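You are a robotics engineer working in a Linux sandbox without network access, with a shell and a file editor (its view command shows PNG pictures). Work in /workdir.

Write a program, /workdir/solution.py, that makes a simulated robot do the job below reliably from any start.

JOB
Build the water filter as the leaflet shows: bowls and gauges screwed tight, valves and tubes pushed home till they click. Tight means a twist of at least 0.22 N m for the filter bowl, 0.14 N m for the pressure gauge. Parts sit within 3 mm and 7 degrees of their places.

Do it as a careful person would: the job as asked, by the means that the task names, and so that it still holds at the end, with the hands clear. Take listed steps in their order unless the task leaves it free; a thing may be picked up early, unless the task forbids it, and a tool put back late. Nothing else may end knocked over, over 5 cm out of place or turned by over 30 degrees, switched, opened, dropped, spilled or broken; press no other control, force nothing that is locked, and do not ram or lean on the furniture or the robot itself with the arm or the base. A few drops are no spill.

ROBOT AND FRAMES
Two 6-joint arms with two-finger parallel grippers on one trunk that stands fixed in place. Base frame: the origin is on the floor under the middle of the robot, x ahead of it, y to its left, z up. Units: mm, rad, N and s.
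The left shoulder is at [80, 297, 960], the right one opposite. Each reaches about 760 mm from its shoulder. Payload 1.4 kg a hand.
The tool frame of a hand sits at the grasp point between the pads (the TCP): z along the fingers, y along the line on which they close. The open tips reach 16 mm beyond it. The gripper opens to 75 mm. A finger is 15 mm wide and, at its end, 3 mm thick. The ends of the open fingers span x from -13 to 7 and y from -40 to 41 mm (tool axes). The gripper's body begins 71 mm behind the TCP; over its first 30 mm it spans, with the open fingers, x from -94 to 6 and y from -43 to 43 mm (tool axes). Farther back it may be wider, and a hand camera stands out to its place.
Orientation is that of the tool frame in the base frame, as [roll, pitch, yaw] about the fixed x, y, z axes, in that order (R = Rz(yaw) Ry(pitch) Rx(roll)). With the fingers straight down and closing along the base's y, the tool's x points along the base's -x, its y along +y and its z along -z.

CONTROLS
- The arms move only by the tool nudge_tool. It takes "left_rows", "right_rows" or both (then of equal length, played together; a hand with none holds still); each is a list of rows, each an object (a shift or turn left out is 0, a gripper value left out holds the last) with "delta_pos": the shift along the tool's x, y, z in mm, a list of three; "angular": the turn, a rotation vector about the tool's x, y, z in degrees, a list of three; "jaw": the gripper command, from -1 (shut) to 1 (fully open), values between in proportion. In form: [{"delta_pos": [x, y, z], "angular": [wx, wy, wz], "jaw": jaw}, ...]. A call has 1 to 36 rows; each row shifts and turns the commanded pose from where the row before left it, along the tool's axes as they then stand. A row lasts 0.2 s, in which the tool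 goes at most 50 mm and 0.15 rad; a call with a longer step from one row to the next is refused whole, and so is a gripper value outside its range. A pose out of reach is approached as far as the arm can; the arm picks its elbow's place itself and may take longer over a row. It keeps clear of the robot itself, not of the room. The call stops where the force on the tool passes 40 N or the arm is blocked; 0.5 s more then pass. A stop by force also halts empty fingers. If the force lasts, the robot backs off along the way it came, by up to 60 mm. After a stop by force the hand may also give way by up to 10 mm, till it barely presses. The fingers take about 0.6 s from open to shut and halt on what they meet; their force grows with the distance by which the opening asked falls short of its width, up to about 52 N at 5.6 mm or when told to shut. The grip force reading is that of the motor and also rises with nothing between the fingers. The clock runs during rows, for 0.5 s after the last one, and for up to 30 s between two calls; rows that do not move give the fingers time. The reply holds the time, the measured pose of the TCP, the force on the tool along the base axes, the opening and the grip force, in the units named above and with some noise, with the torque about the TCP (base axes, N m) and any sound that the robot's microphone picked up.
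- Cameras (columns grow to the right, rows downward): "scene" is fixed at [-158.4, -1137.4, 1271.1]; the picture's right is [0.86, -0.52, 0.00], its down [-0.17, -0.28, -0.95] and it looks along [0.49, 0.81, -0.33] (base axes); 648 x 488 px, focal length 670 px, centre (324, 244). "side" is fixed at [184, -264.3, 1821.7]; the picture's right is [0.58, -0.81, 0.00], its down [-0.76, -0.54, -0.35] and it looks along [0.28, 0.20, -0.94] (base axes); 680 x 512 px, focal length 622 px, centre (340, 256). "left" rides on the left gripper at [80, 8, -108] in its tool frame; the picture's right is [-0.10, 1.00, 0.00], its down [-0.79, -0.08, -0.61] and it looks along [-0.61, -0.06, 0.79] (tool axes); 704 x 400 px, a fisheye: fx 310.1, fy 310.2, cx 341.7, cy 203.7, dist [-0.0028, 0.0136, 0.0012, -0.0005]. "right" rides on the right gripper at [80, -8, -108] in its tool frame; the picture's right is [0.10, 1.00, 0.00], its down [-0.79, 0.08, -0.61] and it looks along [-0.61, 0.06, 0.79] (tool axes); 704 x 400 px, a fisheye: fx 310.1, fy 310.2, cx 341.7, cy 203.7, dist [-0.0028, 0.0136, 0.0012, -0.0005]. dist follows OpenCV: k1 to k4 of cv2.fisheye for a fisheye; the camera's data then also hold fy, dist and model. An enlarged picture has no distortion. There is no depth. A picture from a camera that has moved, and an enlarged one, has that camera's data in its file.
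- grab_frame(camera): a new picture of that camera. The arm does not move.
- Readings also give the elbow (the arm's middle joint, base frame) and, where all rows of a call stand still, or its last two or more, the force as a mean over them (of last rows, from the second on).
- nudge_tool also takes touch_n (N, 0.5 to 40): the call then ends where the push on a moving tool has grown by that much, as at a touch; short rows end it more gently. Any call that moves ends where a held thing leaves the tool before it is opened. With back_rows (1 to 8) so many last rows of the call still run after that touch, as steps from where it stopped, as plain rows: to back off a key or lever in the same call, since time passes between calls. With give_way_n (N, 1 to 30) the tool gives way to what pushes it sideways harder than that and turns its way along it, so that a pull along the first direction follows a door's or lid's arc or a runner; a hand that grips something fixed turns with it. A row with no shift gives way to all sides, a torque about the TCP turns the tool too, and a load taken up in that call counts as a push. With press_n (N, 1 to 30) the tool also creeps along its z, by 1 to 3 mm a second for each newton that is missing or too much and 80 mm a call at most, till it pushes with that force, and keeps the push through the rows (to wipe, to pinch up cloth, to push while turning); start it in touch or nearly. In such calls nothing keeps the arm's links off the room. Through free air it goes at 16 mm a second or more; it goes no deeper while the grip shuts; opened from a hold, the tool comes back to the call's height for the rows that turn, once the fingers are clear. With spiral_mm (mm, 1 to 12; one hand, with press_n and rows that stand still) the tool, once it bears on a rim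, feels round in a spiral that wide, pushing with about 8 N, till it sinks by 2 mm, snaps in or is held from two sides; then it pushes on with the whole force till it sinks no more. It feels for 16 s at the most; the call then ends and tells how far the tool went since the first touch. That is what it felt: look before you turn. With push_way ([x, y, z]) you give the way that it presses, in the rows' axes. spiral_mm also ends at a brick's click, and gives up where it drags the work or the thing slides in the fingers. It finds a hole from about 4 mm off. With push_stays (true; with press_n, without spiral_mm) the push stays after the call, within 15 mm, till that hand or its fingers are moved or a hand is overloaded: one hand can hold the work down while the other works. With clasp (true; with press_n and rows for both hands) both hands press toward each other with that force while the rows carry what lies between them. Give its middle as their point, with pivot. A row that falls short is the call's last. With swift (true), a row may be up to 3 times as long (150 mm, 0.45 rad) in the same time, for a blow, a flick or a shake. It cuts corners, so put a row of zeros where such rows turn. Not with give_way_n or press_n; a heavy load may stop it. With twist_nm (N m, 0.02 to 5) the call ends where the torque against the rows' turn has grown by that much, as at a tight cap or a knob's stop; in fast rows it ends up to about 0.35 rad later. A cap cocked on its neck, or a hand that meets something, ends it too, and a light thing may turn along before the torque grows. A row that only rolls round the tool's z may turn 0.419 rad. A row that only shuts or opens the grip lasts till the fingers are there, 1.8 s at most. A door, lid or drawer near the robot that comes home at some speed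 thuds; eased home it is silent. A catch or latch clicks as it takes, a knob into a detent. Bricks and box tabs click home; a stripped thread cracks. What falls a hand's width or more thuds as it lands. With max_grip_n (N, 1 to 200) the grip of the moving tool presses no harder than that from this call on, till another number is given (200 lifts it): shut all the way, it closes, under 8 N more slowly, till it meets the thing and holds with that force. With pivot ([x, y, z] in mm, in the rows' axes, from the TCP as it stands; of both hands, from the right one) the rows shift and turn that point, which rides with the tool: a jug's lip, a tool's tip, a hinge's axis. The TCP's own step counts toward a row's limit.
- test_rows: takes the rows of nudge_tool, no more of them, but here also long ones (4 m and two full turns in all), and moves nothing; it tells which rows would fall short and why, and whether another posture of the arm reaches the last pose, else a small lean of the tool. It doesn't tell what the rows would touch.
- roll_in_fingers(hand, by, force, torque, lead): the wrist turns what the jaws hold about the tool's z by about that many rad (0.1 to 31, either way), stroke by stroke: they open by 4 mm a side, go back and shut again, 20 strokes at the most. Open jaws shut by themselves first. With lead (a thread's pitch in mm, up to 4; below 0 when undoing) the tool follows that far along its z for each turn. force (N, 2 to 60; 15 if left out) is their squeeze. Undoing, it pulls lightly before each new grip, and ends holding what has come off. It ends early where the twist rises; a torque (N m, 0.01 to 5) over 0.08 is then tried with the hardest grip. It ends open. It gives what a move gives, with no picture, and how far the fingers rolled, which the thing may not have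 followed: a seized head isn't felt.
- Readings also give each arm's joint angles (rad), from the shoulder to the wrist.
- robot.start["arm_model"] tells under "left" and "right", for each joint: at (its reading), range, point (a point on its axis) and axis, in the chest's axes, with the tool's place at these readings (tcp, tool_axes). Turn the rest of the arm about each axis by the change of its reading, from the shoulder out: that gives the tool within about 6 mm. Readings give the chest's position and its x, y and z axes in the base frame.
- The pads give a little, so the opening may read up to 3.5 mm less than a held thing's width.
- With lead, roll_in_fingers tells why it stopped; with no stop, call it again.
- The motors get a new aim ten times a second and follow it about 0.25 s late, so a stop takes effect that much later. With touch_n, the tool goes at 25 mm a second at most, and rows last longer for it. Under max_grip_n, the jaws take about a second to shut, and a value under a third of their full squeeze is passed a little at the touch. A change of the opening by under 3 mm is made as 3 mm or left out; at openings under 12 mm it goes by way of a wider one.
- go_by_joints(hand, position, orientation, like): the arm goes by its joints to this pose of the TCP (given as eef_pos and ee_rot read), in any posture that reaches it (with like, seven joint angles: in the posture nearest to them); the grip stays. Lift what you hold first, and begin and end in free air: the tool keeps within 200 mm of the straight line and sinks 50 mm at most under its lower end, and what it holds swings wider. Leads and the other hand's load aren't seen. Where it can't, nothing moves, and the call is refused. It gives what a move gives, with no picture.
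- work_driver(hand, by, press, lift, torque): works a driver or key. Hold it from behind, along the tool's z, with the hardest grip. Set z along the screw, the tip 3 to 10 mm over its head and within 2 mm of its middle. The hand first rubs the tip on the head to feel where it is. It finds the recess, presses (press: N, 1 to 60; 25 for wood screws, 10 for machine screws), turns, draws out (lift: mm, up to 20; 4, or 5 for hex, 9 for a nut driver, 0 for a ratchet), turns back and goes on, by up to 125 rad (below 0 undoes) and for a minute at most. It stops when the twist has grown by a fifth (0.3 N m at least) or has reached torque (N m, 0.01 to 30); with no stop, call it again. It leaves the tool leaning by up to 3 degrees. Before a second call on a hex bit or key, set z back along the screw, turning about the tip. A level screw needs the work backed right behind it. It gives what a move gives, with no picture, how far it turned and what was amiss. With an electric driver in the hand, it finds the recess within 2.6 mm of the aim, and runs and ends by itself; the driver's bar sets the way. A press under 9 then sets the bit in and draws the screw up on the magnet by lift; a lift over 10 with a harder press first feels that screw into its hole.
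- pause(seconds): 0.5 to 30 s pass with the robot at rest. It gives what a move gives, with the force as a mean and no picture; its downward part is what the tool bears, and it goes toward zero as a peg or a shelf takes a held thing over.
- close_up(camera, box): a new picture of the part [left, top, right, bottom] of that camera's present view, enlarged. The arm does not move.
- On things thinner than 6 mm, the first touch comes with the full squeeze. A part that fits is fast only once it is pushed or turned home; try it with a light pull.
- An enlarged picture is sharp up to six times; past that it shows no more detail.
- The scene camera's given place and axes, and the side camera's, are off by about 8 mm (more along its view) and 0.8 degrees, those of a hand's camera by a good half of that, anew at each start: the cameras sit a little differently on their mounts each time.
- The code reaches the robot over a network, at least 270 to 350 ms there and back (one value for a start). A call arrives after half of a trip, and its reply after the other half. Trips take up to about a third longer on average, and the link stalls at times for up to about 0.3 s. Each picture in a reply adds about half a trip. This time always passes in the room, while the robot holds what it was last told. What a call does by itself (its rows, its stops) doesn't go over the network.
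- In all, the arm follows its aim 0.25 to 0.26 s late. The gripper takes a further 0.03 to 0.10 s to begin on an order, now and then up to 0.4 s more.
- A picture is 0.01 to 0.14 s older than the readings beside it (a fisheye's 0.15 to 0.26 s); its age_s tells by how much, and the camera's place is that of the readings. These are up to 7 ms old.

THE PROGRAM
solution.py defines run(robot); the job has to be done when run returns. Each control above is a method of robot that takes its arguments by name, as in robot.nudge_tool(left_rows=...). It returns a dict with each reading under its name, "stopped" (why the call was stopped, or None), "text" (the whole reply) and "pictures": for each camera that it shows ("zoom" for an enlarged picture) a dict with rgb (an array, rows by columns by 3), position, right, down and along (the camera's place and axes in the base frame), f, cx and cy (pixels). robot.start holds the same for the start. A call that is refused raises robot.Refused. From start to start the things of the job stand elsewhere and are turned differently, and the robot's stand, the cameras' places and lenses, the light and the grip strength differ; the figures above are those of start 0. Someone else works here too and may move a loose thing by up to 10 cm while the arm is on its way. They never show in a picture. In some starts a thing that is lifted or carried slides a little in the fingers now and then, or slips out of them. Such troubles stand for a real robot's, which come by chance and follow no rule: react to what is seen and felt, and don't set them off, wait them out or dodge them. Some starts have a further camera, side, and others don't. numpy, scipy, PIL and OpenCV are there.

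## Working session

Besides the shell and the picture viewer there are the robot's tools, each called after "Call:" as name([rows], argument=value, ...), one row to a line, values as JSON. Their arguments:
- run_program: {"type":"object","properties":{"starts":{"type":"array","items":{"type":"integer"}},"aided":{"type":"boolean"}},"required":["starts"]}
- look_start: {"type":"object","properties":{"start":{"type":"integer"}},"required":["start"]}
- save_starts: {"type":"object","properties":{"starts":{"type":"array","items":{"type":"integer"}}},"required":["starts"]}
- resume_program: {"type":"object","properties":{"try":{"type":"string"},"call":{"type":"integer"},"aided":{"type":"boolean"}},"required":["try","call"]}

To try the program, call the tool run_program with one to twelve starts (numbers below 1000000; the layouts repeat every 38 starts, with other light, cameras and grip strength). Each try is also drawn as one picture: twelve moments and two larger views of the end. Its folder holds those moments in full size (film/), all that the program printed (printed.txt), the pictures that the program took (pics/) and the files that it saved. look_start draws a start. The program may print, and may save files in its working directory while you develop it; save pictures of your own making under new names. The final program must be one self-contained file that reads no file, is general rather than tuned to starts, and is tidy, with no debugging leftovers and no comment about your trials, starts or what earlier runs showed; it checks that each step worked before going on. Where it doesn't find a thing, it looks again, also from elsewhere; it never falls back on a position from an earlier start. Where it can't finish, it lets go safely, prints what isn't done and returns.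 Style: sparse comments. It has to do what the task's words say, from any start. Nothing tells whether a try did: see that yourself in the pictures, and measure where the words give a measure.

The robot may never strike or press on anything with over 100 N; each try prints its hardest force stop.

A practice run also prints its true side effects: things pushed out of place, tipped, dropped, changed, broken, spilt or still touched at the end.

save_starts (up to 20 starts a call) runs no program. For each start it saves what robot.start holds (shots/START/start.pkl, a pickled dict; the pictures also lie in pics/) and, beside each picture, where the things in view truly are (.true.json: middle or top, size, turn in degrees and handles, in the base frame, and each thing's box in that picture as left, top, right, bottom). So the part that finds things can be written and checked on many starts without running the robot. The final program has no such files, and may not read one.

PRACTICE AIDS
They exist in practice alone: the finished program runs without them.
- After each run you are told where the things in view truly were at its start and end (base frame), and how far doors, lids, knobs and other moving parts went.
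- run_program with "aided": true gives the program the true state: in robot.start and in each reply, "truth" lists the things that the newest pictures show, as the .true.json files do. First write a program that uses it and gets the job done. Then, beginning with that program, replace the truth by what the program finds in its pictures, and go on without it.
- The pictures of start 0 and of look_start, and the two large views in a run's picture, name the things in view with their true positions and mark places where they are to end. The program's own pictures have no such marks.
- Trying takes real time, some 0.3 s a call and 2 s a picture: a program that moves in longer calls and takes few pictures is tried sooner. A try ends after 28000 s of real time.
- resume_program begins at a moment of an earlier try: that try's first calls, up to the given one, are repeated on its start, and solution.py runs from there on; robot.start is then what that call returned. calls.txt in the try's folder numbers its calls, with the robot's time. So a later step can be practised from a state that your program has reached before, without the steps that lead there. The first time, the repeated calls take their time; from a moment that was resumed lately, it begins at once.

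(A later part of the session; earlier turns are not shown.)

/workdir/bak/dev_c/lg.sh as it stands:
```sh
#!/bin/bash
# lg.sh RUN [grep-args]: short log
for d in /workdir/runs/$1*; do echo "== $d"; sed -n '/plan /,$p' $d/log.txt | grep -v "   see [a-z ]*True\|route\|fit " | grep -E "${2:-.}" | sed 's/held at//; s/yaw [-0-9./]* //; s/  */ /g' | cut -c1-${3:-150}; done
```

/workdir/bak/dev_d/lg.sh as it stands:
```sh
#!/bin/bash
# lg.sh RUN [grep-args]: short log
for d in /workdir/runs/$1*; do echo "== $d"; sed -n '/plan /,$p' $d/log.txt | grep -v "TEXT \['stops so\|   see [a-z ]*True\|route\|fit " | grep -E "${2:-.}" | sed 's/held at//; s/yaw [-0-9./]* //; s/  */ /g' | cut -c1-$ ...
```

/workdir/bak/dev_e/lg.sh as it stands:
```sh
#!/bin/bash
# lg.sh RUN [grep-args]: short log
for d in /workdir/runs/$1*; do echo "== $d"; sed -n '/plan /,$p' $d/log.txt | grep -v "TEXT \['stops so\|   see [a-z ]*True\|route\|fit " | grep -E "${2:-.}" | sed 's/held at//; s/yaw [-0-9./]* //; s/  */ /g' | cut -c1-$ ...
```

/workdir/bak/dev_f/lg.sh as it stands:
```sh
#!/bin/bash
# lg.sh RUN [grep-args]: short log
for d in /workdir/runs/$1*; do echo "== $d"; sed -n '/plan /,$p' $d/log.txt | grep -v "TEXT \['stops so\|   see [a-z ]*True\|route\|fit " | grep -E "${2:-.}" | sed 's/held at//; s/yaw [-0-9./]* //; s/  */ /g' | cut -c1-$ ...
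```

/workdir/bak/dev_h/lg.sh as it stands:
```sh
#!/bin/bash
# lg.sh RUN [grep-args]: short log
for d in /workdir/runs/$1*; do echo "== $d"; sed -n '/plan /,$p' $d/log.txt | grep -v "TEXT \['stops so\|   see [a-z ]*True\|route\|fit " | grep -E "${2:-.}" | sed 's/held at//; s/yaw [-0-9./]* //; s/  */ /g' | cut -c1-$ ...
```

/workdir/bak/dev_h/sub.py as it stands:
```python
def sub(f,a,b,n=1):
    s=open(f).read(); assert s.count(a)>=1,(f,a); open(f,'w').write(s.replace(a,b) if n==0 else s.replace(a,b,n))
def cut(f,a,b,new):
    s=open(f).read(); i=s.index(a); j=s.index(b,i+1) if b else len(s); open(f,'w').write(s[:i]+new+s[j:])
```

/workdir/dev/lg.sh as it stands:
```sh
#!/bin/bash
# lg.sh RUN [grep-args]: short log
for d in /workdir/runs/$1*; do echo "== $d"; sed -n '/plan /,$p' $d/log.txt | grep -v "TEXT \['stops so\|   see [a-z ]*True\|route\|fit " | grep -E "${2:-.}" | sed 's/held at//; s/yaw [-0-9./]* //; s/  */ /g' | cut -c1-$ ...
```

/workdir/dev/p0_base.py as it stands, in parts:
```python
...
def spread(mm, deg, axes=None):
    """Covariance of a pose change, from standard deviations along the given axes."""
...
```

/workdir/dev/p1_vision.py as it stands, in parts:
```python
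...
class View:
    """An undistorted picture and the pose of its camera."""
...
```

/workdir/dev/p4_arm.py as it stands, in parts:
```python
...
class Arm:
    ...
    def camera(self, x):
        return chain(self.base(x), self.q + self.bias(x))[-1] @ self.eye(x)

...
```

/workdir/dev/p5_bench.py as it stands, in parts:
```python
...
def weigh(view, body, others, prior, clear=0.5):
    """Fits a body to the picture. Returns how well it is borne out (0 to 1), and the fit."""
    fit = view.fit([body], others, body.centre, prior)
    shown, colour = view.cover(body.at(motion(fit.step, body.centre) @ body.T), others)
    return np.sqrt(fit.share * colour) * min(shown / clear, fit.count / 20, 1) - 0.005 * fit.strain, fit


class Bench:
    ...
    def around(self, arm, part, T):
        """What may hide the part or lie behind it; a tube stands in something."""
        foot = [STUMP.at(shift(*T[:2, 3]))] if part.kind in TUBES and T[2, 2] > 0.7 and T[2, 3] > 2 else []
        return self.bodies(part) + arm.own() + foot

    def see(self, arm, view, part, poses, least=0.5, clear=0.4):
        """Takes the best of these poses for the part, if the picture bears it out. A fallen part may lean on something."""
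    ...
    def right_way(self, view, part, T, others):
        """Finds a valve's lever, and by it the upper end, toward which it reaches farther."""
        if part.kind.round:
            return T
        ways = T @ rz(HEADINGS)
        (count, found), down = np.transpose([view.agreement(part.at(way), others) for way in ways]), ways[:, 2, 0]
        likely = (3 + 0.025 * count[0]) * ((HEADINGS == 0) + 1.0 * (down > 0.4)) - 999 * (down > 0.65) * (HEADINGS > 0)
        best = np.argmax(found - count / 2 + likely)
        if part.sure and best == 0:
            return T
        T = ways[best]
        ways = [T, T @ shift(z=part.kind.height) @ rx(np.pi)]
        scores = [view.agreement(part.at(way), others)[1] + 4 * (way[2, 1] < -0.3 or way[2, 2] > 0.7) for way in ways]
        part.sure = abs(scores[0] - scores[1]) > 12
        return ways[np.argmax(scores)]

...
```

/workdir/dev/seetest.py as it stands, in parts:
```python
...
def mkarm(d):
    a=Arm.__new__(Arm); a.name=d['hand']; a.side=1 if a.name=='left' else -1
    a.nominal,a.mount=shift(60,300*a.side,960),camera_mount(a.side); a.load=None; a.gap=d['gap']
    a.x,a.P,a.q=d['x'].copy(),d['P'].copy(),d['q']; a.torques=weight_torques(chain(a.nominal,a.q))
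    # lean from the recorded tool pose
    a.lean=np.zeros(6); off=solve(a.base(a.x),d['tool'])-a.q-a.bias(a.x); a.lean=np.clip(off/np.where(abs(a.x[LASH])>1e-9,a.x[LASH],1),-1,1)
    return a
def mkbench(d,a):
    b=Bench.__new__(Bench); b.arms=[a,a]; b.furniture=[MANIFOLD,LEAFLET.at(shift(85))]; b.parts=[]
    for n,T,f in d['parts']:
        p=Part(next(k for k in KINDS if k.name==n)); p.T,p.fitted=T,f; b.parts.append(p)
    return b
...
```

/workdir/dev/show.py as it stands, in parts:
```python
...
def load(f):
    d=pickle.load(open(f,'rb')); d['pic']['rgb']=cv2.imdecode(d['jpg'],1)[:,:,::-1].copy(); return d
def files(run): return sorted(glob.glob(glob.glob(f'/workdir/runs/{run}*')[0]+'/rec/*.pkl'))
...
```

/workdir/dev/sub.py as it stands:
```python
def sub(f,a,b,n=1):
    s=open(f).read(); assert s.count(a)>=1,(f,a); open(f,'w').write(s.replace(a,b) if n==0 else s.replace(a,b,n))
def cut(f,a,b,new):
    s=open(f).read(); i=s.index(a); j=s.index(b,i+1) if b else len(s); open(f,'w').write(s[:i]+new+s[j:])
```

```bash
cd /workdir; python3 - <<'F'
import sys,pickle,glob
sys.path.insert(0,'dev')
from show import *
ids=[]
for s in (50,52,54,55,57,59):
    fs=files(f'065_start{s}')
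    for f in fs[:40]:
        d=pickle.load(open(f,'rb'))
        if len(d['fits'])==1 and d['fits'][0][0]=='other': ids.append(f'065_start{s}:{d["n"]}r'); break
print(' '.join(ids)); open('/tmp/ids','w').write(' '.join(ids))
F
python3 dev/show.py x 3 0.85 $(cat /tmp/ids)
```

```text
065_start50:16r 065_start52:16r 065_start54:16r 065_start55:16r 065_start57:16r 065_start59:16r
```

View /tmp/m.png

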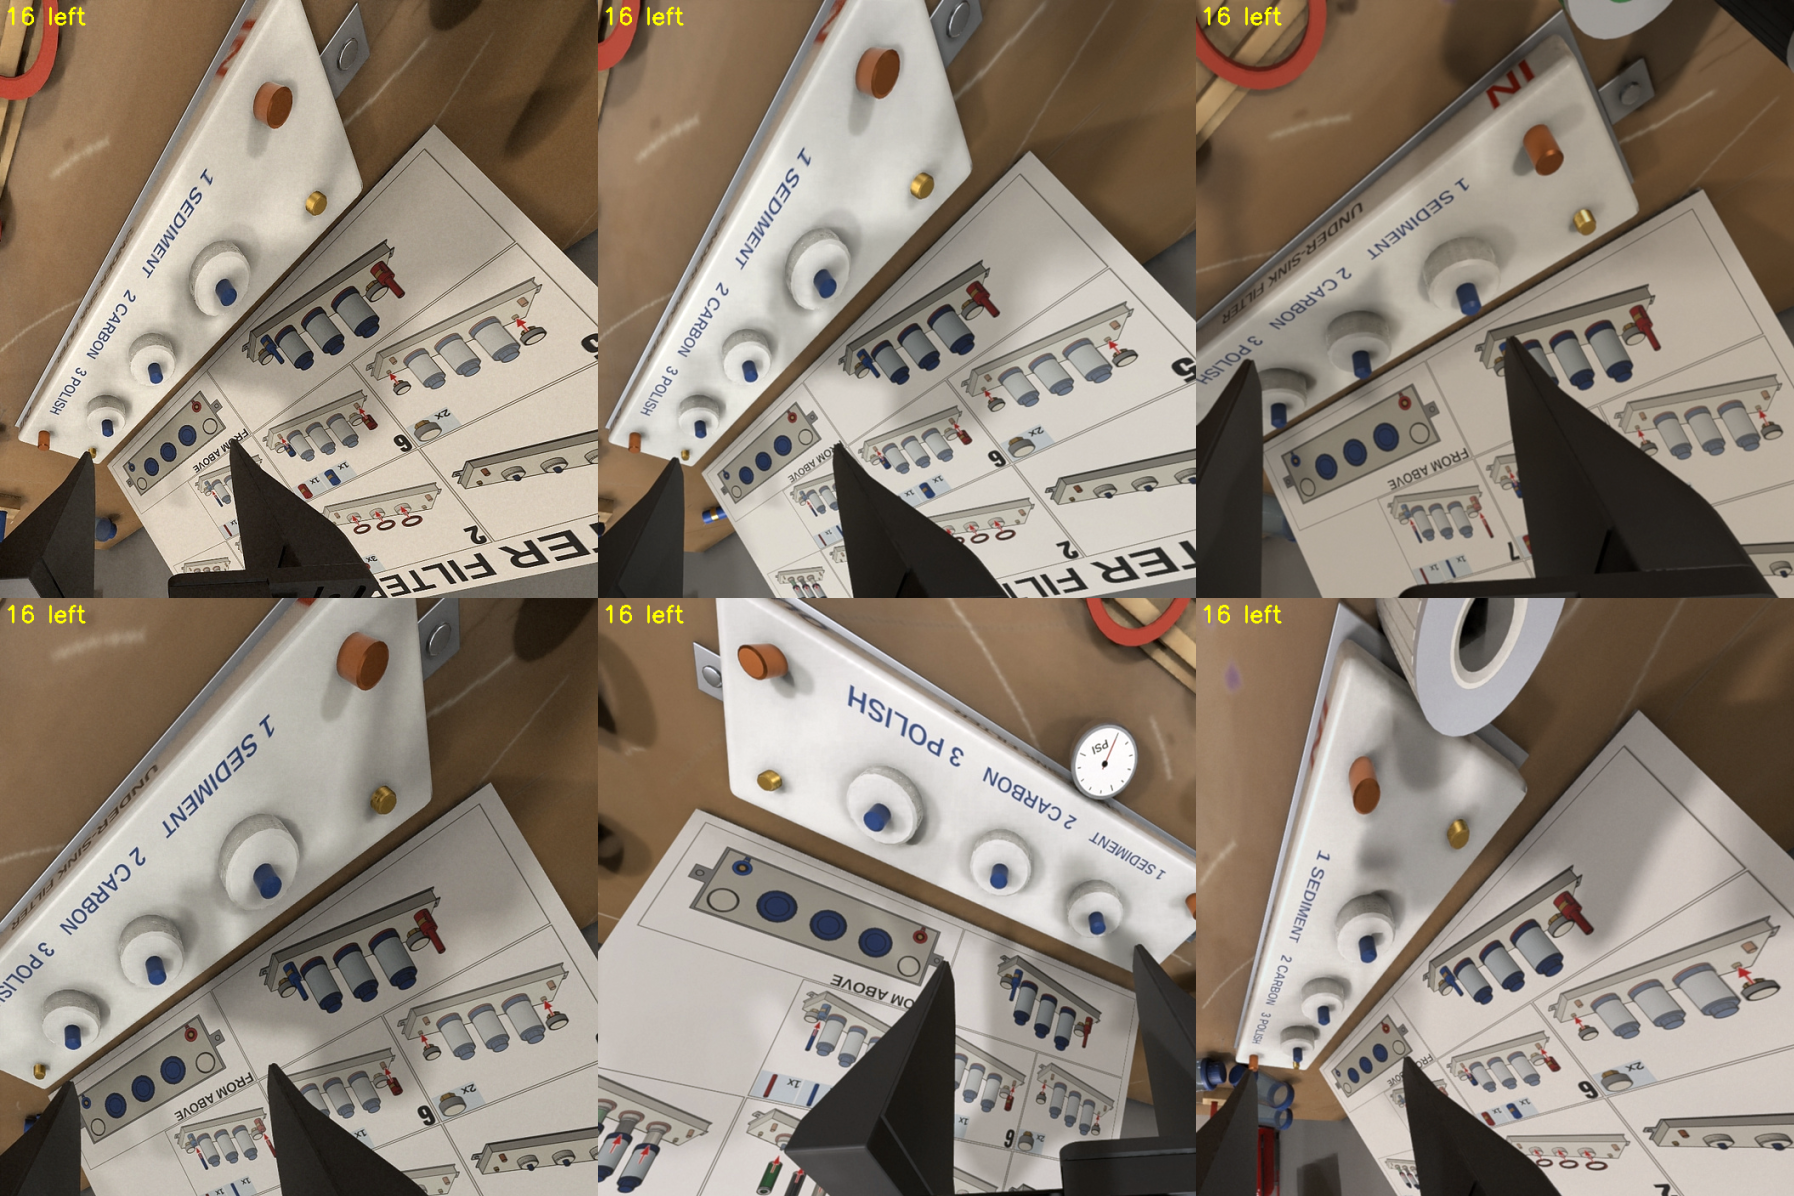

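```bash
cd /workdir/dev; python3 - <<'F'
from sub import *
sub('p5_bench.py',"((HEADINGS == 0) + 1.0 * (down > 0.4)) - 999 * (down > 0.65) * (HEADINGS > 0)","np.sum([HEADINGS == 0, down > 0.4], 0) - 999 * (down > 0.65) * (HEADINGS > 0)")
F
cat > vt4.py <<'F'
from seetest import *
for run,n,name in [('065_start56',1222,'outlet valve'),('065_start56',1224,'outlet valve'),('065_start56',1233,'outlet valve'),('065_start56',1265,'outlet valve'),('065_start53',1115,'inlet valve'),('065_start53',1159,'inlet valve'),('065_start55',1246,'outlet valve'),('063_start13',1224,'inlet valve'),('065_start56',670,'inlet valve')]:
    fs=files(run); k=[i for i,f in enumerate(fs) if int(f[-8:-4])==n][0]; d=load(fs[k]); nx=pickle.load(open(fs[k+1],'rb'))
    a=mkarm(d); b=mkbench(d,a); p=next(p for p in b.parts if p.kind.name==name); T=p.T if p.T is not None else next(T for nm,T,f in nx['parts'] if nm==name)
    p.sure=False; p.doubt=4; v=View(d['pic'],a.camera(a.x),d['balance']); out=[]
    for _ in range(3):
        ok=b.see(a,v,p,[T],0.36); T=p.T; out.append((ok,bool(p.sure),round(float(np.arctan2(T[2,1],-T[2,0])/DEG)),round(weigh(v,p,b.around(a,p,T),spread(1,.5))[1].share,2)))
    print(run,n,out)
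F
OMP_NUM_THREADS=1 python3 vt4.py
```

```text
065_start56 1222 [(True, False, 0, np.float64(0.73)), (True, False, 0, np.float64(0.73)), (True, False, 0, np.float64(0.73))]
065_start56 1224 [(True, False, -120, np.float64(0.7)), (True, False, -120, np.float64(0.7)), (True, False, -120, np.float64(0.7))]
065_start56 1233 [(True, False, -120, np.float64(0.51)), (True, False, -120, np.float64(0.51)), (True, False, -120, np.float64(0.51))]
065_start56 1265 [(True, True, -121, np.float64(0.91)), (True, True, -122, np.float64(0.9)), (True, True, -122, np.float64(0.9))]
065_start53 1115 [(True, False, -90, np.float64(0.78)), (True, False, -91, np.float64(0.8)), (True, True, -91, np.float64(0.79))]
065_start53 1159 [(True, True, -67, np.float64(0.91)), (True, True, -64, np.float64(0.91)), (True, True, -64, np.float64(0.91))]
065_start55 1246 [(True, False, -120, np.float64(0.86)), (True, False, -120, np.float64(0.86)), (True, False, -120, np.float64(0.86))]
063_start13 1224 [(True, False, -120, np.float64(0.52)), (True, False, -120, np.float64(0.52)), (True, False, -120, np.float64(0.52))]
065_start56 670 [(True, False, -120, np.float64(0.8)), (True, False, -120, np.float64(0.8)), (True, False, -120, np.float64(0.79))]
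```

Call:
run_program(starts=[190,191,192,193,194,195,196,197,198,199,200,201], aided=true)

```text
start 190: the program ran to its end; ended at 3307 s after 1446 calls; force stops 0; side effects: none; picture: runs/066_start190/film.png
truly, at the start (base frame, mm): bowl gasket middle [415.0, 73.0, 755.0], turned -90.0 degrees; sediment cartridge middle [530.0, 405.0, 782.0], turned 81.0 degrees; bowl gasket middle [415.0, -15.0, 755.0], turned -90.0 degrees; carbon cartridge middle [364.0, 328.0, 782.0], turned 160.0 degrees; bowl gasket middle [415.0, -103.0, 755.0], turned -90.0 degrees; polishing cartridge middle [474.0, 238.0, 782.0], turned -152.0 degrees; filter bowl middle [761.0, -331.0, 767.0], turned 51.0 degrees; filter bowl middle [372.0, -457.0, 767.0], turned 25.0 degrees; filter bowl middle [429.0, -338.0, 767.0], turned -175.0 degrees; pressure gauge middle [401.0, 182.0, 757.0], turned 7.0 degrees; inlet valve middle [576.0, 281.0, 751.0], turned -152.0 degrees; inlet tube middle [492.0, -380.0, 781.0], turned -90.0 degrees; pressure gauge middle [632.0, 356.0, 757.0], turned 103.0 degrees; outlet valve middle [481.0, -471.0, 751.0], turned 135.0 degrees; outlet tube middle [548.0, -380.0, 781.0], turned -90.0 degrees
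truly, at the end (base frame, mm): bowl gasket middle [573.0, 66.0, 773.0], turned -46.0 degrees; sediment cartridge middle [573.0, 65.0, 832.0], turned 52.0 degrees; bowl gasket middle [573.0, -15.0, 773.0], turned -151.0 degrees; carbon cartridge middle [573.0, -16.0, 832.0], turned 56.0 degrees; bowl gasket middle [573.0, -95.0, 773.0], turned -152.0 degrees; polishing cartridge middle [573.0, -95.0, 832.0], turned 178.0 degrees; filter bowl middle [573.0, -15.0, 839.0], turned -132.0 degrees; filter bowl middle [573.0, -95.0, 839.0], turned 176.0 degrees; filter bowl middle [573.0, 65.0, 839.0], turned 176.0 degrees; pressure gauge middle [594.0, 133.0, 787.0], turned -98.0 degrees; inlet valve middle [528.0, 133.0, 798.0], turned -90.0 degrees; inlet tube middle [532.0, 133.0, 842.0], turned -59.0 degrees; pressure gauge middle [594.0, -163.0, 787.0], turned 174.0 degrees; outlet valve middle [528.0, -163.0, 798.0], turned -90.0 degrees; outlet tube middle [532.0, -163.0, 842.0], turned -90.0 degrees
Trying again: the gauge is not as it was.
Trying again: the gauge has slid in the fingers.
Trying again: the gauge has slid in the fingers.
The water filter is built.

start 191: the program ran to its end; ended at 3294 s after 1438 calls; force stops 2, the hardest at 40 N; side effects: none; picture: runs/066_start191/film.png
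truly, at the start (base frame, mm): bowl gasket middle [415.0, 173.0, 755.0], turned -90.0 degrees; sediment cartridge middle [430.0, 405.0, 782.0], turned 173.0 degrees; bowl gasket middle [415.0, 85.0, 755.0], turned -90.0 degrees; carbon cartridge middle [368.0, 260.0, 782.0], turned -136.0 degrees; bowl gasket middle [415.0, -3.0, 755.0], turned -90.0 degrees; polishing cartridge middle [519.0, 492.0, 782.0], turned -70.0 degrees; filter bowl middle [368.0, -351.0, 767.0], turned 0.0 degrees; filter bowl middle [441.0, -165.0, 767.0], turned -39.0 degrees; filter bowl middle [691.0, -197.0, 767.0], turned 144.0 degrees; pressure gauge middle [446.0, 270.0, 757.0], turned 8.0 degrees; inlet valve middle [371.0, 490.0, 751.0], turned -59.0 degrees; inlet tube middle [492.0, -280.0, 781.0], turned -90.0 degrees; pressure gauge middle [567.0, 399.0, 757.0], turned 127.0 degrees; outlet valve middle [489.0, -42.0, 751.0], turned -2.0 degrees; outlet tube middle [548.0, -280.0, 781.0], turned -90.0 degrees
truly, at the end (base frame, mm): bowl gasket middle [573.0, 165.0, 773.0], turned -16.0 degrees; sediment cartridge middle [574.0, 165.0, 832.0], turned 157.0 degrees; bowl gasket middle [573.0, 85.0, 773.0], turned 0.0 degrees; carbon cartridge middle [572.0, 85.0, 832.0], turned 173.0 degrees; bowl gasket middle [573.0, 5.0, 773.0], turned -41.0 degrees; polishing cartridge middle [572.0, 5.0, 832.0], turned -75.0 degrees; filter bowl middle [573.0, 5.0, 839.0], turned 162.0 degrees; filter bowl middle [573.0, 165.0, 840.0], turned -167.0 degrees; filter bowl middle [573.0, 85.0, 839.0], turned 179.0 degrees; pressure gauge middle [594.0, 233.0, 787.0], turned -67.0 degrees; inlet valve middle [528.0, 233.0, 798.0], turned -90.0 degrees; inlet tube middle [532.0,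 233.0, 842.0], turned -36.0 degrees; pressure gauge middle [594.0, -63.0, 787.0], turned 157.0 degrees; outlet valve middle [528.0, -63.0, 798.0], turned -90.0 degrees; outlet tube middle [532.0, -63.0, 842.0], turned -89.0 degrees
Trying again: the gasket slipped out of the fingers.
Trying again: the hand was stopped while turning the bowl.
Trying again: the hand is held back.
The water filter is built.

start 192: the program ran to its end; ended at 2969 s after 1235 calls; force stops 0; side effects: none; picture: runs/066_start192/film.png
truly, at the start (base frame, mm): bowl gasket middle [365.0, 123.0, 755.0], turned -90.0 degrees; sediment cartridge middle [658.0, 301.0, 782.0], turned 30.0 degrees; bowl gasket middle [365.0, 35.0, 755.0], turned -90.0 degrees; carbon cartridge middle [500.0, 386.0, 782.0], turned -176.0 degrees; bowl gasket middle [365.0, -53.0, 755.0], turned -90.0 degrees; polishing cartridge middle [377.0, 223.0, 782.0], turned -150.0 degrees; filter bowl middle [351.0, -217.0, 767.0], turned 61.0 degrees; filter bowl middle [393.0, -431.0, 767.0], turned -105.0 degrees; filter bowl middle [632.0, -299.0, 767.0], turned -82.0 degrees; pressure gauge middle [578.0, 433.0, 757.0], turned 112.0 degrees; inlet valve middle [316.0, 227.0, 751.0], turned -9.0 degrees; inlet tube middle [442.0, -330.0, 781.0], turned -90.0 degrees; pressure gauge middle [550.0, 298.0, 757.0], turned 110.0 degrees; outlet valve middle [328.0, -411.0, 751.0], turned 19.0 degrees; outlet tube middle [498.0, -330.0, 781.0], turned -90.0 degrees
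truly, at the end (base frame, mm): bowl gasket middle [523.0, 115.0, 773.0], turned -120.0 degrees; sediment cartridge middle [523.0, 114.0, 832.0], turned 30.0 degrees; bowl gasket middle [524.0, 35.0, 773.0], turned -44.0 degrees; carbon cartridge middle [523.0, 34.0, 832.0], turned -176.0 degrees; bowl gasket middle [523.0, -45.0, 773.0], turned -151.0 degrees; polishing cartridge middle [522.0, -46.0, 832.0], turned 165.0 degrees; filter bowl middle [523.0, 115.0, 839.0], turned -109.0 degrees; filter bowl middle [523.0, -45.0, 839.0], turned 162.0 degrees; filter bowl middle [523.0, 35.0, 840.0], turned 141.0 degrees; pressure gauge middle [544.0, -113.0, 787.0], turned -173.0 degrees; inlet valve middle [478.0, 183.0, 798.0], turned -91.0 degrees; inlet tube middle [482.0, 183.0, 842.0], turned -75.0 degrees; pressure gauge middle [544.0, 183.0, 787.0], turned 102.0 degrees; outlet valve middle [478.0, -113.0, 798.0], turned -90.0 degrees; outlet tube middle [482.0, -113.0, 842.0], turned -61.0 degrees
Trying again: the bowl slipped out of the fingers.
The water filter is built.

start 193: the program ran to its end; ended at 3124 s after 1295 calls; force stops 0; side effects: none; picture: runs/066_start193/film.png
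truly, at the start (base frame, mm): bowl gasket middle [365.0, 73.0, 755.0], turned -90.0 degrees; sediment cartridge middle [477.0, 387.0, 782.0], turned -14.0 degrees; bowl gasket middle [365.0, -15.0, 755.0], turned -90.0 degrees; carbon cartridge middle [409.0, 202.0, 782.0], turned -73.0 degrees; bowl gasket middle [365.0, -103.0, 755.0], turned -90.0 degrees; polishing cartridge middle [301.0, 312.0, 782.0], turned 3.0 degrees; filter bowl middle [361.0, -469.0, 767.0], turned 143.0 degrees; filter bowl middle [324.0, -341.0, 767.0], turned -166.0 degrees; filter bowl middle [539.0, -248.0, 767.0], turned 163.0 degrees; pressure gauge middle [551.0, 189.0, 757.0], turned -168.0 degrees; inlet valve middle [327.0, 213.0, 751.0], turned -163.0 degrees; inlet tube middle [442.0, -380.0, 781.0], turned -90.0 degrees; pressure gauge middle [356.0, 412.0, 757.0], turned 0.0 degrees; outlet valve middle [370.0, -205.0, 751.0], turned -128.0 degrees; outlet tube middle [498.0, -380.0, 781.0], turned -90.0 degrees
truly, at the end (base frame, mm): bowl gasket middle [523.0, 65.0, 773.0], turned -11.0 degrees; sediment cartridge middle [523.0, 65.0, 832.0], turned -14.0 degrees; bowl gasket middle [523.0, -15.0, 773.0], turned -135.0 degrees; carbon cartridge middle [523.0, -16.0, 832.0], turned -104.0 degrees; bowl gasket middle [523.0, -95.0, 773.0], turned 105.0 degrees; polishing cartridge middle [523.0, -95.0, 832.0], turned -79.0 degrees; filter bowl middle [523.0, -95.0, 839.0], turned -107.0 degrees; filter bowl middle [523.0, -15.0, 839.0], turned 155.0 degrees; filter bowl middle [523.0, 65.0, 839.0], turned -167.0 degrees; pressure gauge middle [544.0, 133.0, 787.0], turned -175.0 degrees; inlet valve middle [478.0, 133.0, 798.0], turned -90.0 degrees; inlet tube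 middle [482.0, 133.0, 842.0], turned -46.0 degrees; pressure gauge middle [544.0, -163.0, 787.0], turned -165.0 degrees; outlet valve middle [478.0, -163.0, 798.0], turned -89.0 degrees; outlet tube middle [482.0, -163.0, 842.0], turned -88.0 degrees
Trying again: the place is out of reach.
Trying again: the place is out of reach.
Trying again: the hand was stopped while turning the bowl.
The water filter is built.

start 194: the program ran to its end; ended at 2942 s after 1262 calls; force stops 0; side effects: none; picture: runs/066_start194/film.png
truly, at the start (base frame, mm): bowl gasket middle [365.0, -27.0, 755.0], turned -90.0 degrees; sediment cartridge middle [496.0, 327.0, 782.0], turned -36.0 degrees; bowl gasket middle [365.0, -115.0, 755.0], turned -90.0 degrees; carbon cartridge middle [438.0, 226.0, 782.0], turned 125.0 degrees; bowl gasket middle [365.0, -203.0, 755.0], turned -90.0 degrees; polishing cartridge middle [572.0, 187.0, 782.0], turned -152.0 degrees; filter bowl middle [303.0, -347.0, 767.0], turned 29.0 degrees; filter bowl middle [706.0, -436.0, 767.0], turned -85.0 degrees; filter bowl middle [547.0, -388.0, 767.0], turned 15.0 degrees; pressure gauge middle [479.0, 121.0, 757.0], turned 8.0 degrees; inlet valve middle [354.0, 76.0, 751.0], turned -114.0 degrees; inlet tube middle [442.0, -480.0, 781.0], turned -90.0 degrees; pressure gauge middle [307.0, 192.0, 757.0], turned -63.0 degrees; outlet valve middle [431.0, -313.0, 751.0], turned 22.0 degrees; outlet tube middle [498.0, -480.0, 781.0], turned -90.0 degrees
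truly, at the end (base frame, mm): bowl gasket middle [523.0, -35.0, 773.0], turned -122.0 degrees; sediment cartridge middle [522.0, -35.0, 832.0], turned -95.0 degrees; bowl gasket middle [522.0, -115.0, 773.0], turned -60.0 degrees; carbon cartridge middle [522.0, -115.0, 832.0], turned 81.0 degrees; bowl gasket middle [524.0, -195.0, 773.0], turned -75.0 degrees; polishing cartridge middle [523.0, -196.0, 832.0], turned -129.0 degrees; filter bowl middle [523.0, -115.0, 839.0], turned -174.0 degrees; filter bowl middle [523.0, -195.0, 839.0], turned 123.0 degrees; filter bowl middle [523.0, -35.0, 839.0], turned 127.0 degrees; pressure gauge middle [544.0, 33.0, 787.0], turned -68.0 degrees; inlet valve middle [478.0, 33.0, 798.0], turned -90.0 degrees; inlet tube middle [482.0, 33.0, 842.0], turned -77.0 degrees; pressure gauge middle [544.0, -263.0, 787.0], turned -64.0 degrees; outlet valve middle [478.0, -263.0, 798.0], turned -89.0 degrees; outlet tube middle [482.0, -263.0, 842.0], turned -90.0 degrees
Trying again: no free way.
The water filter is built.

start 195: the program ran to its end; ended at 3046 s after 1264 calls; force stops 0; side effects: none; picture: runs/066_start195/film.png
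truly, at the start (base frame, mm): bowl gasket middle [415.0, 123.0, 755.0], turned -90.0 degrees; sediment cartridge middle [544.0, 292.0, 782.0], turned -32.0 degrees; bowl gasket middle [415.0, 35.0, 755.0], turned -90.0 degrees; carbon cartridge middle [439.0, 212.0, 782.0], turned -110.0 degrees; bowl gasket middle [415.0, -53.0, 755.0], turned -90.0 degrees; polishing cartridge middle [445.0, 320.0, 782.0], turned 108.0 degrees; filter bowl middle [394.0, -354.0, 767.0], turned 74.0 degrees; filter bowl middle [559.0, -236.0, 767.0], turned 102.0 degrees; filter bowl middle [488.0, -391.0, 767.0], turned -26.0 degrees; pressure gauge middle [552.0, 487.0, 757.0], turned 52.0 degrees; inlet valve middle [462.0, 392.0, 751.0], turned -118.0 degrees; inlet tube middle [492.0, -330.0, 781.0], turned -90.0 degrees; pressure gauge middle [634.0, 335.0, 757.0], turned -124.0 degrees; outlet valve middle [646.0, -396.0, 751.0], turned 30.0 degrees; outlet tube middle [548.0, -330.0, 781.0], turned -90.0 degrees
truly, at the end (base frame, mm): bowl gasket middle [573.0, 115.0, 773.0], turned -58.0 degrees; sediment cartridge middle [574.0, 115.0, 832.0], turned -32.0 degrees; bowl gasket middle [572.0, 35.0, 773.0], turned -40.0 degrees; carbon cartridge middle [573.0, 34.0, 832.0], turned -110.0 degrees; bowl gasket middle [573.0, -45.0, 773.0], turned 180.0 degrees; polishing cartridge middle [573.0, -44.0, 832.0], turned 113.0 degrees; filter bowl middle [573.0, 35.0, 839.0], turned -152.0 degrees; filter bowl middle [573.0, 115.0, 839.0], turned -167.0 degrees; filter bowl middle [573.0, -45.0, 839.0], turned 148.0 degrees; pressure gauge middle [594.0, -113.0, 787.0], turned 111.0 degrees; inlet valve middle [528.0, 183.0, 798.0], turned -90.0 degrees; inlet tube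 middle [532.0, 183.0, 842.0], turned -76.0 degrees; pressure gauge middle [594.0, 183.0, 787.0], turned 161.0 degrees; outlet valve middle [528.0, -113.0, 798.0], turned -90.0 degrees; outlet tube middle [532.0, -113.0, 842.0], turned -74.0 degrees
Trying again: the place is out of reach.
Trying again: no free way.
The water filter is built.

start 196: the program ran to its end; ended at 2827 s after 1205 calls; force stops 0; side effects: none; picture: runs/066_start196/film.png
truly, at the start (base frame, mm): bowl gasket middle [415.0, -27.0, 755.0], turned -90.0 degrees; sediment cartridge middle [694.0, 180.0, 782.0], turned -81.0 degrees; bowl gasket middle [415.0, -115.0, 755.0], turned -90.0 degrees; carbon cartridge middle [599.0, 138.0, 782.0], turned 45.0 degrees; bowl gasket middle [415.0, -203.0, 755.0], turned -90.0 degrees; polishing cartridge middle [481.0, -16.0, 782.0], turned 107.0 degrees; filter bowl middle [444.0, -387.0, 767.0], turned 50.0 degrees; filter bowl middle [692.0, -404.0, 767.0], turned -93.0 degrees; filter bowl middle [338.0, -291.0, 767.0], turned 67.0 degrees; pressure gauge middle [490.0, 104.0, 757.0], turned 116.0 degrees; inlet valve middle [537.0, 208.0, 751.0], turned -48.0 degrees; inlet tube middle [492.0, -480.0, 781.0], turned -90.0 degrees; pressure gauge middle [414.0, 172.0, 757.0], turned -76.0 degrees; outlet valve middle [414.0, -526.0, 751.0], turned -138.0 degrees; outlet tube middle [548.0, -480.0, 781.0], turned -90.0 degrees
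truly, at the end (base frame, mm): bowl gasket middle [573.0, -35.0, 773.0], turned -137.0 degrees; sediment cartridge middle [573.0, -35.0, 832.0], turned -138.0 degrees; bowl gasket middle [573.0, -115.0, 773.0], turned -165.0 degrees; carbon cartridge middle [573.0, -116.0, 832.0], turned 105.0 degrees; bowl gasket middle [573.0, -195.0, 773.0], turned -165.0 degrees; polishing cartridge middle [574.0, -195.0, 832.0], turned 106.0 degrees; filter bowl middle [573.0, -115.0, 840.0], turned -174.0 degrees; filter bowl middle [573.0, -195.0, 839.0], turned 167.0 degrees; filter bowl middle [573.0, -35.0, 840.0], turned -167.0 degrees; pressure gauge middle [594.0, 33.0, 787.0], turned 41.0 degrees; inlet valve middle [528.0, 33.0, 798.0], turned -90.0 degrees; inlet tube middle [532.0, 33.0, 842.0], turned -60.0 degrees; pressure gauge middle [594.0, -263.0, 787.0], turned -16.0 degrees; outlet valve middle [528.0, -263.0, 798.0], turned -90.0 degrees; outlet tube middle [532.0, -263.0, 842.0], turned -88.0 degrees
The water filter is built.

start 197: the program ran to its end; ended at 2943 s after 1234 calls; force stops 0; side effects: none; picture: runs/066_start197/film.png
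truly, at the start (base frame, mm): bowl gasket middle [415.0, -27.0, 755.0], turned -90.0 degrees; sediment cartridge middle [410.0, 288.0, 782.0], turned 60.0 degrees; bowl gasket middle [415.0, -115.0, 755.0], turned -90.0 degrees; carbon cartridge middle [524.0, 335.0, 782.0], turned -158.0 degrees; bowl gasket middle [415.0, -203.0, 755.0], turned -90.0 degrees; polishing cartridge middle [490.0, 143.0, 782.0], turned -36.0 degrees; filter bowl middle [552.0, -557.0, 767.0], turned 136.0 degrees; filter bowl middle [733.0, -458.0, 767.0], turned -7.0 degrees; filter bowl middle [409.0, -325.0, 767.0], turned -119.0 degrees; pressure gauge middle [664.0, 250.0, 757.0], turned 129.0 degrees; inlet valve middle [424.0, 55.0, 751.0], turned -126.0 degrees; inlet tube middle [492.0, -480.0, 781.0], turned -90.0 degrees; pressure gauge middle [323.0, 221.0, 757.0], turned -59.0 degrees; outlet valve middle [394.0, -509.0, 751.0], turned -26.0 degrees; outlet tube middle [548.0, -480.0, 781.0], turned -90.0 degrees
truly, at the end (base frame, mm): bowl gasket middle [574.0, -35.0, 773.0], turned -139.0 degrees; sediment cartridge middle [572.0, -35.0, 832.0], turned -17.0 degrees; bowl gasket middle [573.0, -115.0, 773.0], turned -167.0 degrees; carbon cartridge middle [573.0, -115.0, 832.0], turned -173.0 degrees; bowl gasket middle [573.0, -195.0, 773.0], turned 179.0 degrees; polishing cartridge middle [573.0, -195.0, 832.0], turned -68.0 degrees; filter bowl middle [573.0, -195.0, 840.0], turned -83.0 degrees; filter bowl middle [573.0, -115.0, 839.0], turned 84.0 degrees; filter bowl middle [573.0, -35.0, 839.0], turned -170.0 degrees; pressure gauge middle [594.0, 33.0, 787.0], turned 53.0 degrees; inlet valve middle [528.0, 33.0, 798.0], turned -90.0 degrees; inlet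 tube middle [532.0, 33.0, 842.0], turned -76.0 degrees; pressure gauge middle [594.0, -263.0, 787.0], turned -59.0 degrees; outlet valve middle [528.0, -263.0, 798.0], turned -90.0 degrees; outlet tube middle [532.0, -263.0, 842.0], turned -91.0 degrees
Trying again: the bowl is not as it was.
The water filter is built.

start 198: the program ran to its end; ended at 3274 s after 1350 calls; force stops 0; side effects: none; picture: runs/066_start198/film.png
truly, at the start (base frame, mm): bowl gasket middle [415.0, -27.0, 755.0], turned -90.0 degrees; sediment cartridge middle [749.0, 152.0, 782.0], turned -134.0 degrees; bowl gasket middle [415.0, -115.0, 755.0], turned -90.0 degrees; carbon cartridge middle [486.0, -98.0, 782.0], turned 34.0 degrees; bowl gasket middle [415.0, -203.0, 755.0], turned -90.0 degrees; polishing cartridge middle [403.0, 251.0, 782.0], turned -63.0 degrees; filter bowl middle [376.0, -311.0, 767.0], turned 5.0 degrees; filter bowl middle [500.0, -366.0, 767.0], turned 68.0 degrees; filter bowl middle [647.0, -377.0, 767.0], turned -10.0 degrees; pressure gauge middle [451.0, 47.0, 757.0], turned 174.0 degrees; inlet valve middle [326.0, 223.0, 751.0], turned 114.0 degrees; inlet tube middle [492.0, -480.0, 781.0], turned -90.0 degrees; pressure gauge middle [544.0, 333.0, 757.0], turned 116.0 degrees; outlet valve middle [379.0, -486.0, 751.0], turned 87.0 degrees; outlet tube middle [548.0, -480.0, 781.0], turned -90.0 degrees; leaflet middle [754.0, -115.0, 873.0], turned -90.0 degrees
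truly, at the end (base frame, mm): bowl gasket middle [573.0, -36.0, 773.0], turned -152.0 degrees; sediment cartridge middle [573.0, -35.0, 832.0], turned -119.0 degrees; bowl gasket middle [572.0, -115.0, 773.0], turned -154.0 degrees; carbon cartridge middle [573.0, -115.0, 832.0], turned 33.0 degrees; bowl gasket middle [573.0, -196.0, 773.0], turned 180.0 degrees; polishing cartridge middle [573.0, -195.0, 832.0], turned -108.0 degrees; filter bowl middle [573.0, -115.0, 839.0], turned -173.0 degrees; filter bowl middle [573.0, -35.0, 839.0], turned -169.0 degrees; filter bowl middle [573.0, -195.0, 839.0], turned 59.0 degrees; pressure gauge middle [594.0, 33.0, 787.0], turned 99.0 degrees; inlet valve middle [528.0, 33.0, 798.0], turned -90.0 degrees; inlet tube middle [532.0, 33.0, 842.0], turned -76.0 degrees; pressure gauge middle [594.0, -263.0, 787.0], turned -109.0 degrees; outlet valve middle [528.0, -263.0, 798.0], turned -89.0 degrees; outlet tube middle [532.0, -263.0, 842.0], turned -90.0 degrees
Trying again: the bowl slipped out of the fingers.
The water filter is built.

start 199: the program ran to its end; ended at 3232 s after 1419 calls; force stops 0; side effects: none; picture: runs/066_start199/film.png
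truly, at the start (base frame, mm): bowl gasket middle [415.0, 123.0, 755.0], turned -90.0 degrees; sediment cartridge middle [547.0, 271.0, 782.0], turned 92.0 degrees; bowl gasket middle [415.0, 35.0, 755.0], turned -90.0 degrees; carbon cartridge middle [418.0, 222.0, 782.0], turned 2.0 degrees; bowl gasket middle [415.0, -53.0, 755.0], turned -90.0 degrees; polishing cartridge middle [664.0, 442.0, 782.0], turned -134.0 degrees; filter bowl middle [550.0, -217.0, 767.0], turned -24.0 degrees; filter bowl middle [688.0, -281.0, 767.0], turned 64.0 degrees; filter bowl middle [399.0, -422.0, 767.0], turned -133.0 degrees; pressure gauge middle [584.0, 375.0, 757.0], turned 19.0 degrees; inlet valve middle [710.0, 326.0, 751.0], turned -92.0 degrees; inlet tube middle [492.0, -330.0, 781.0], turned -90.0 degrees; pressure gauge middle [449.0, 359.0, 757.0], turned 1.0 degrees; outlet valve middle [484.0, -42.0, 751.0], turned -173.0 degrees; outlet tube middle [548.0, -330.0, 781.0], turned -90.0 degrees
truly, at the end (base frame, mm): bowl gasket middle [574.0, 115.0, 773.0], turned 22.0 degrees; sediment cartridge middle [573.0, 114.0, 832.0], turned 92.0 degrees; bowl gasket middle [573.0, 35.0, 773.0], turned -30.0 degrees; carbon cartridge middle [574.0, 35.0, 832.0], turned 2.0 degrees; bowl gasket middle [574.0, -45.0, 773.0], turned -152.0 degrees; polishing cartridge middle [573.0, -45.0, 832.0], turned -150.0 degrees; filter bowl middle [573.0, 115.0, 840.0], turned -122.0 degrees; filter bowl middle [573.0, 35.0, 839.0], turned 157.0 degrees; filter bowl middle [573.0, -45.0, 839.0], turned 177.0 degrees; pressure gauge middle [594.0, 183.0, 787.0], turned -86.0 degrees; inlet valve middle [528.0, 183.0, 798.0], turned -90.0 degrees; inlet tube middle [532.0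, 183.0, 842.0], turned -76.0 degrees; pressure gauge middle [594.0, -113.0, 787.0], turned 62.0 degrees; outlet valve middle [528.0, -113.0, 798.0], turned -91.0 degrees; outlet tube middle [532.0, -113.0, 842.0], turned -74.0 degrees
Trying again: the bowl is not as it was.
The water filter is built.

start 200: the program ran to its end; ended at 3123 s after 1377 calls; force stops 0; side effects: none; picture: runs/066_start200/film.png
truly, at the start (base frame, mm): bowl gasket middle [415.0, 73.0, 755.0], turned -90.0 degrees; sediment cartridge middle [467.0, 189.0, 782.0], turned -72.0 degrees; bowl gasket middle [415.0, -15.0, 755.0], turned -90.0 degrees; carbon cartridge middle [438.0, 269.0, 782.0], turned -159.0 degrees; bowl gasket middle [415.0, -103.0, 755.0], turned -90.0 degrees; polishing cartridge middle [508.0, 269.0, 782.0], turned -126.0 degrees; filter bowl middle [675.0, -309.0, 767.0], turned 146.0 degrees; filter bowl middle [417.0, -200.0, 767.0], turned 15.0 degrees; filter bowl middle [545.0, -308.0, 767.0], turned -20.0 degrees; pressure gauge middle [602.0, 305.0, 757.0], turned 74.0 degrees; inlet valve middle [574.0, 469.0, 751.0], turned -99.0 degrees; inlet tube middle [492.0, -380.0, 781.0], turned -90.0 degrees; pressure gauge middle [736.0, 283.0, 757.0], turned -166.0 degrees; outlet valve middle [386.0, -303.0, 751.0], turned -98.0 degrees; outlet tube middle [548.0, -380.0, 781.0], turned -90.0 degrees
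truly, at the end (base frame, mm): bowl gasket middle [573.0, 65.0, 773.0], turned -40.0 degrees; sediment cartridge middle [574.0, 65.0, 832.0], turned -102.0 degrees; bowl gasket middle [572.0, -16.0, 773.0], turned -136.0 degrees; carbon cartridge middle [573.0, -15.0, 832.0], turned 171.0 degrees; bowl gasket middle [574.0, -95.0, 773.0], turned -166.0 degrees; polishing cartridge middle [573.0, -95.0, 832.0], turned -156.0 degrees; filter bowl middle [573.0, -15.0, 840.0], turned -167.0 degrees; filter bowl middle [573.0, 65.0, 839.0], turned 177.0 degrees; filter bowl middle [573.0, -95.0, 839.0], turned 178.0 degrees; pressure gauge middle [594.0, 133.0, 787.0], turned -1.0 degrees; inlet valve middle [528.0, 133.0, 798.0], turned -90.0 degrees; inlet tube middle [532.0, 133.0, 842.0], turned -45.0 degrees; pressure gauge middle [594.0, -163.0, 787.0], turned -107.0 degrees; outlet valve middle [528.0, -163.0, 798.0], turned -90.0 degrees; outlet tube middle [532.0, -163.0, 842.0], turned -90.0 degrees
The water filter is built.

start 201: the program ran to its end; ended at 3127 s after 1345 calls; force stops 0; side effects: none; picture: runs/066_start201/film.png
truly, at the start (base frame, mm): bowl gasket middle [415.0, 173.0, 755.0], turned -90.0 degrees; sediment cartridge middle [384.0, 332.0, 782.0], turned -134.0 degrees; bowl gasket middle [415.0, 85.0, 755.0], turned -90.0 degrees; carbon cartridge middle [480.0, 68.0, 782.0], turned -175.0 degrees; bowl gasket middle [415.0, -3.0, 755.0], turned -90.0 degrees; polishing cartridge middle [424.0, 265.0, 782.0], turned 133.0 degrees; filter bowl middle [583.0, -352.0, 767.0], turned 173.0 degrees; filter bowl middle [336.0, -302.0, 766.0], turned 131.0 degrees; filter bowl middle [702.0, -225.0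, 767.0], turned -169.0 degrees; pressure gauge middle [429.0, 437.0, 757.0], turned 180.0 degrees; inlet valve middle [534.0, 376.0, 751.0], turned -167.0 degrees; inlet tube middle [492.0, -280.0, 781.0], turned -90.0 degrees; pressure gauge middle [470.0, 356.0, 757.0], turned 98.0 degrees; outlet valve middle [542.0, -182.0, 751.0], turned 14.0 degrees; outlet tube middle [548.0, -280.0, 781.0], turned -90.0 degrees
truly, at the end (base frame, mm): bowl gasket middle [573.0, 165.0, 773.0], turned -156.0 degrees; sediment cartridge middle [572.0, 165.0, 832.0], turned -136.0 degrees; bowl gasket middle [573.0, 85.0, 773.0], turned -43.0 degrees; carbon cartridge middle [572.0, 85.0, 832.0], turned 145.0 degrees; bowl gasket middle [573.0, 6.0, 773.0], turned -24.0 degrees; polishing cartridge middle [573.0, 4.0, 832.0], turned 88.0 degrees; filter bowl middle [573.0, 85.0, 839.0], turned 179.0 degrees; filter bowl middle [573.0, 5.0, 839.0], turned -176.0 degrees; filter bowl middle [573.0, 165.0, 839.0], turned -49.0 degrees; pressure gauge middle [594.0, -63.0, 787.0], turned -120.0 degrees; inlet valve middle [528.0, 233.0, 798.0], turned -90.0 degrees; inlet tube middle [532.0, 233.0, 842.0], turned -36.0 degrees; pressure gauge middle [594.0, 233.0, 787.0], turned 24.0 degrees; outlet valve middle [528.0, -63.0, 798.0], turned -90.0 degrees; outlet tube middle [532.0, -63.0, 842.0], turned -91.0 degrees
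The water filter is built.
```

```bash
cd /workdir; bash dev/lg.sh 066 "TROUBLE|STOP|NUDGED|pinch|thud|crack|check .* False" 170 | sed 's/ (the readings.*//; s/; the commanded.*//; s/nudge_tool stopped //'
```

```text
== /workdir/runs/066_start190
[ 950 1980s] TROUBLE Trouble the gauge is not as it was
[ 984 2042s] TROUBLE Trouble the gauge has slid in the fingers
[1030 2135s] TROUBLE Trouble the gauge has slid in the fingers
== /workdir/runs/066_start191
[ 168 348s] STOP in row 6 (left hand): the held thing left the tool
[ 168 348s] TROUBLE Trouble the gasket slipped out of the fingers
[ 327 696s] STOP in row 10 (right hand): the force on the tool passed its limit at 40 N
[ 649 1402s] STOP in row 16 (right hand): the force on the tool passed its limit at 40 N
[ 651 1404s] TROUBLE Trouble the hand was stopped while turning the bowl
[1312 2609s] TROUBLE Trouble the hand is held back
[1404 2777s] STOP in row 13 (left hand): the arm was blocked
== /workdir/runs/066_start192
[ 238 516s] STOP in row 1 (left hand): the held thing left the tool
[ 238 516s] TROUBLE Trouble the bowl slipped out of the fingers
== /workdir/runs/066_start193
[ 89 200s] TROUBLE Trouble the place is out of reach
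[ 101 217s] check gasket False [ -5.3 3.7 12.1 -14.3 -25.5 0. ] TRUE [ 1. 84. 46.] tilt 30 want [ 8.5 80. 33. ]
[ 146 311s] TROUBLE Trouble the place is out of reach
[ 160 333s] check gasket False [ 0.3 -0.2 10. 16.9 -16.1 0. ] TRUE [ 7. -2. 45.] tilt 24 want [ 8.5 0. 33. ]
[ 583 1258s] STOP in row 21 (right hand): the held thing left the tool
[ 585 1261s] TROUBLE Trouble the hand was stopped while turning the bowl
[ 627 1356s] NUDGED filter bowl [ 25. -85. 221.] by [-17. 0. -15.] tilt 2
== /workdir/runs/066_start194
[ 222 481s] TROUBLE Trouble no free way
[ 416 910s] NUDGED carbon cartridge [ 9. 0. 92.] by [-2. 0. 0.] tilt 0
== /workdir/runs/066_start195
[ 144 323s] TROUBLE Trouble the place is out of reach
[ 156 342s] check gasket False [ -0.5 -0.5 11.2 13.2 -21. -0. ] TRUE [ 6. -81. 45.] tilt 25 want [ 8.5 -80. 33. ]
[ 231 509s] TROUBLE Trouble no free way
[ 394 883s] NUDGED filter bowl [ 9. 8. 220.] by [ -7. -13. -12.] tilt 2
[ 529 1185s] NUDGED polishing cartridge [ 9. -80. 92.] by [-1. 1. 1.] tilt 0
[ 545 1225s] NUDGED polishing cartridge [ 8. -79. 93.] by [ 0. 0. -1.] tilt 0
[ 547 1234s] NUDGED polishing cartridge [ 8. -79. 92.] by [0. 0. 0.] tilt 0
[ 548 1237s] NUDGED polishing cartridge [ 8. -79. 92.] by [0. 0. 0.] tilt 0
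[ 549 1238s] NUDGED polishing cartridge [ 8. -79. 92.] by [0. 0. 0.] tilt 0
== /workdir/runs/066_start196
[ 74 157s] NUDGED polishing cartridge [-84. 99. 42.] by [4. 2. 1.] tilt 0
[ 76 160s] NUDGED polishing cartridge [-80. 101. 43.] by [6. 2. 0.] tilt 3
[ 78 164s] NUDGED polishing cartridge [-74. 103. 43.] by [-1. 0. -1.] tilt 0
== /workdir/runs/066_start197
[ 242 545s] NUDGED sediment cartridge [ 9. 80. 92.] by [-2. 0. 0.] tilt 0
[ 359 807s] NUDGED bowl gasket [ 9. 80. 33.] by [0. 0. 0.] tilt 0
[ 384 869s] TROUBLE Trouble the bowl is not as it was
[ 558 1247s] NUDGED bowl gasket [ 8. 0. 33.] by [0. 0. 0.] tilt 0
== /workdir/runs/066_start198
[ 115 248s] NUDGED carbon cartridge [-79. 17. 42.] by [4. 1. 1.] tilt 4
[ 116 252s] NUDGED carbon cartridge [-75. 18. 43.] by [-2. 0. -1.] tilt 0
[ 392 889s] NUDGED bowl gasket [ 8. 79. 33.] by [0. 0. 0.] tilt 0
[ 546 1240s] STOP in row 7 (left hand): the held thing left the tool
[ 546 1240s] TROUBLE Trouble the bowl slipped out of the fingers
[ 568 1287s] NUDGED filter bowl [ 1. -71. 222.] by [ 4. -7. -18.] tilt 1
== /workdir/runs/066_start199
[ 299 627s] TROUBLE Trouble the bowl is not as it was
[ 487 1031s] NUDGED filter bowl [-17. 4. 225.] by [ 16. -4. -15.] tilt 1
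[ 631 1356s] NUDGED polishing cartridge [ 9. -80. 92.] by [-2. 0. 0.] tilt 0
[ 754 1619s] NUDGED bowl gasket [ 9. -80. 33.] by [0. 0. 0.] tilt 0
== /workdir/runs/066_start200
== /workdir/runs/066_start201
[ 133 295s] NUDGED carbon cartridge [-85. -17. 42.] by [ 2. -2. 1.] tilt 0
[ 134 296s] NUDGED carbon cartridge [-83. -19. 43.] by [ 8. -9. -1.] tilt 0
[ 300 673s] NUDGED sediment cartridge [ 9. 80. 92.] by [-2. 0. 0.] tilt 0
[ 673 1489s] NUDGED bowl gasket [ 7. -79. 33.] by [1. 0. 0.] tilt 0
```

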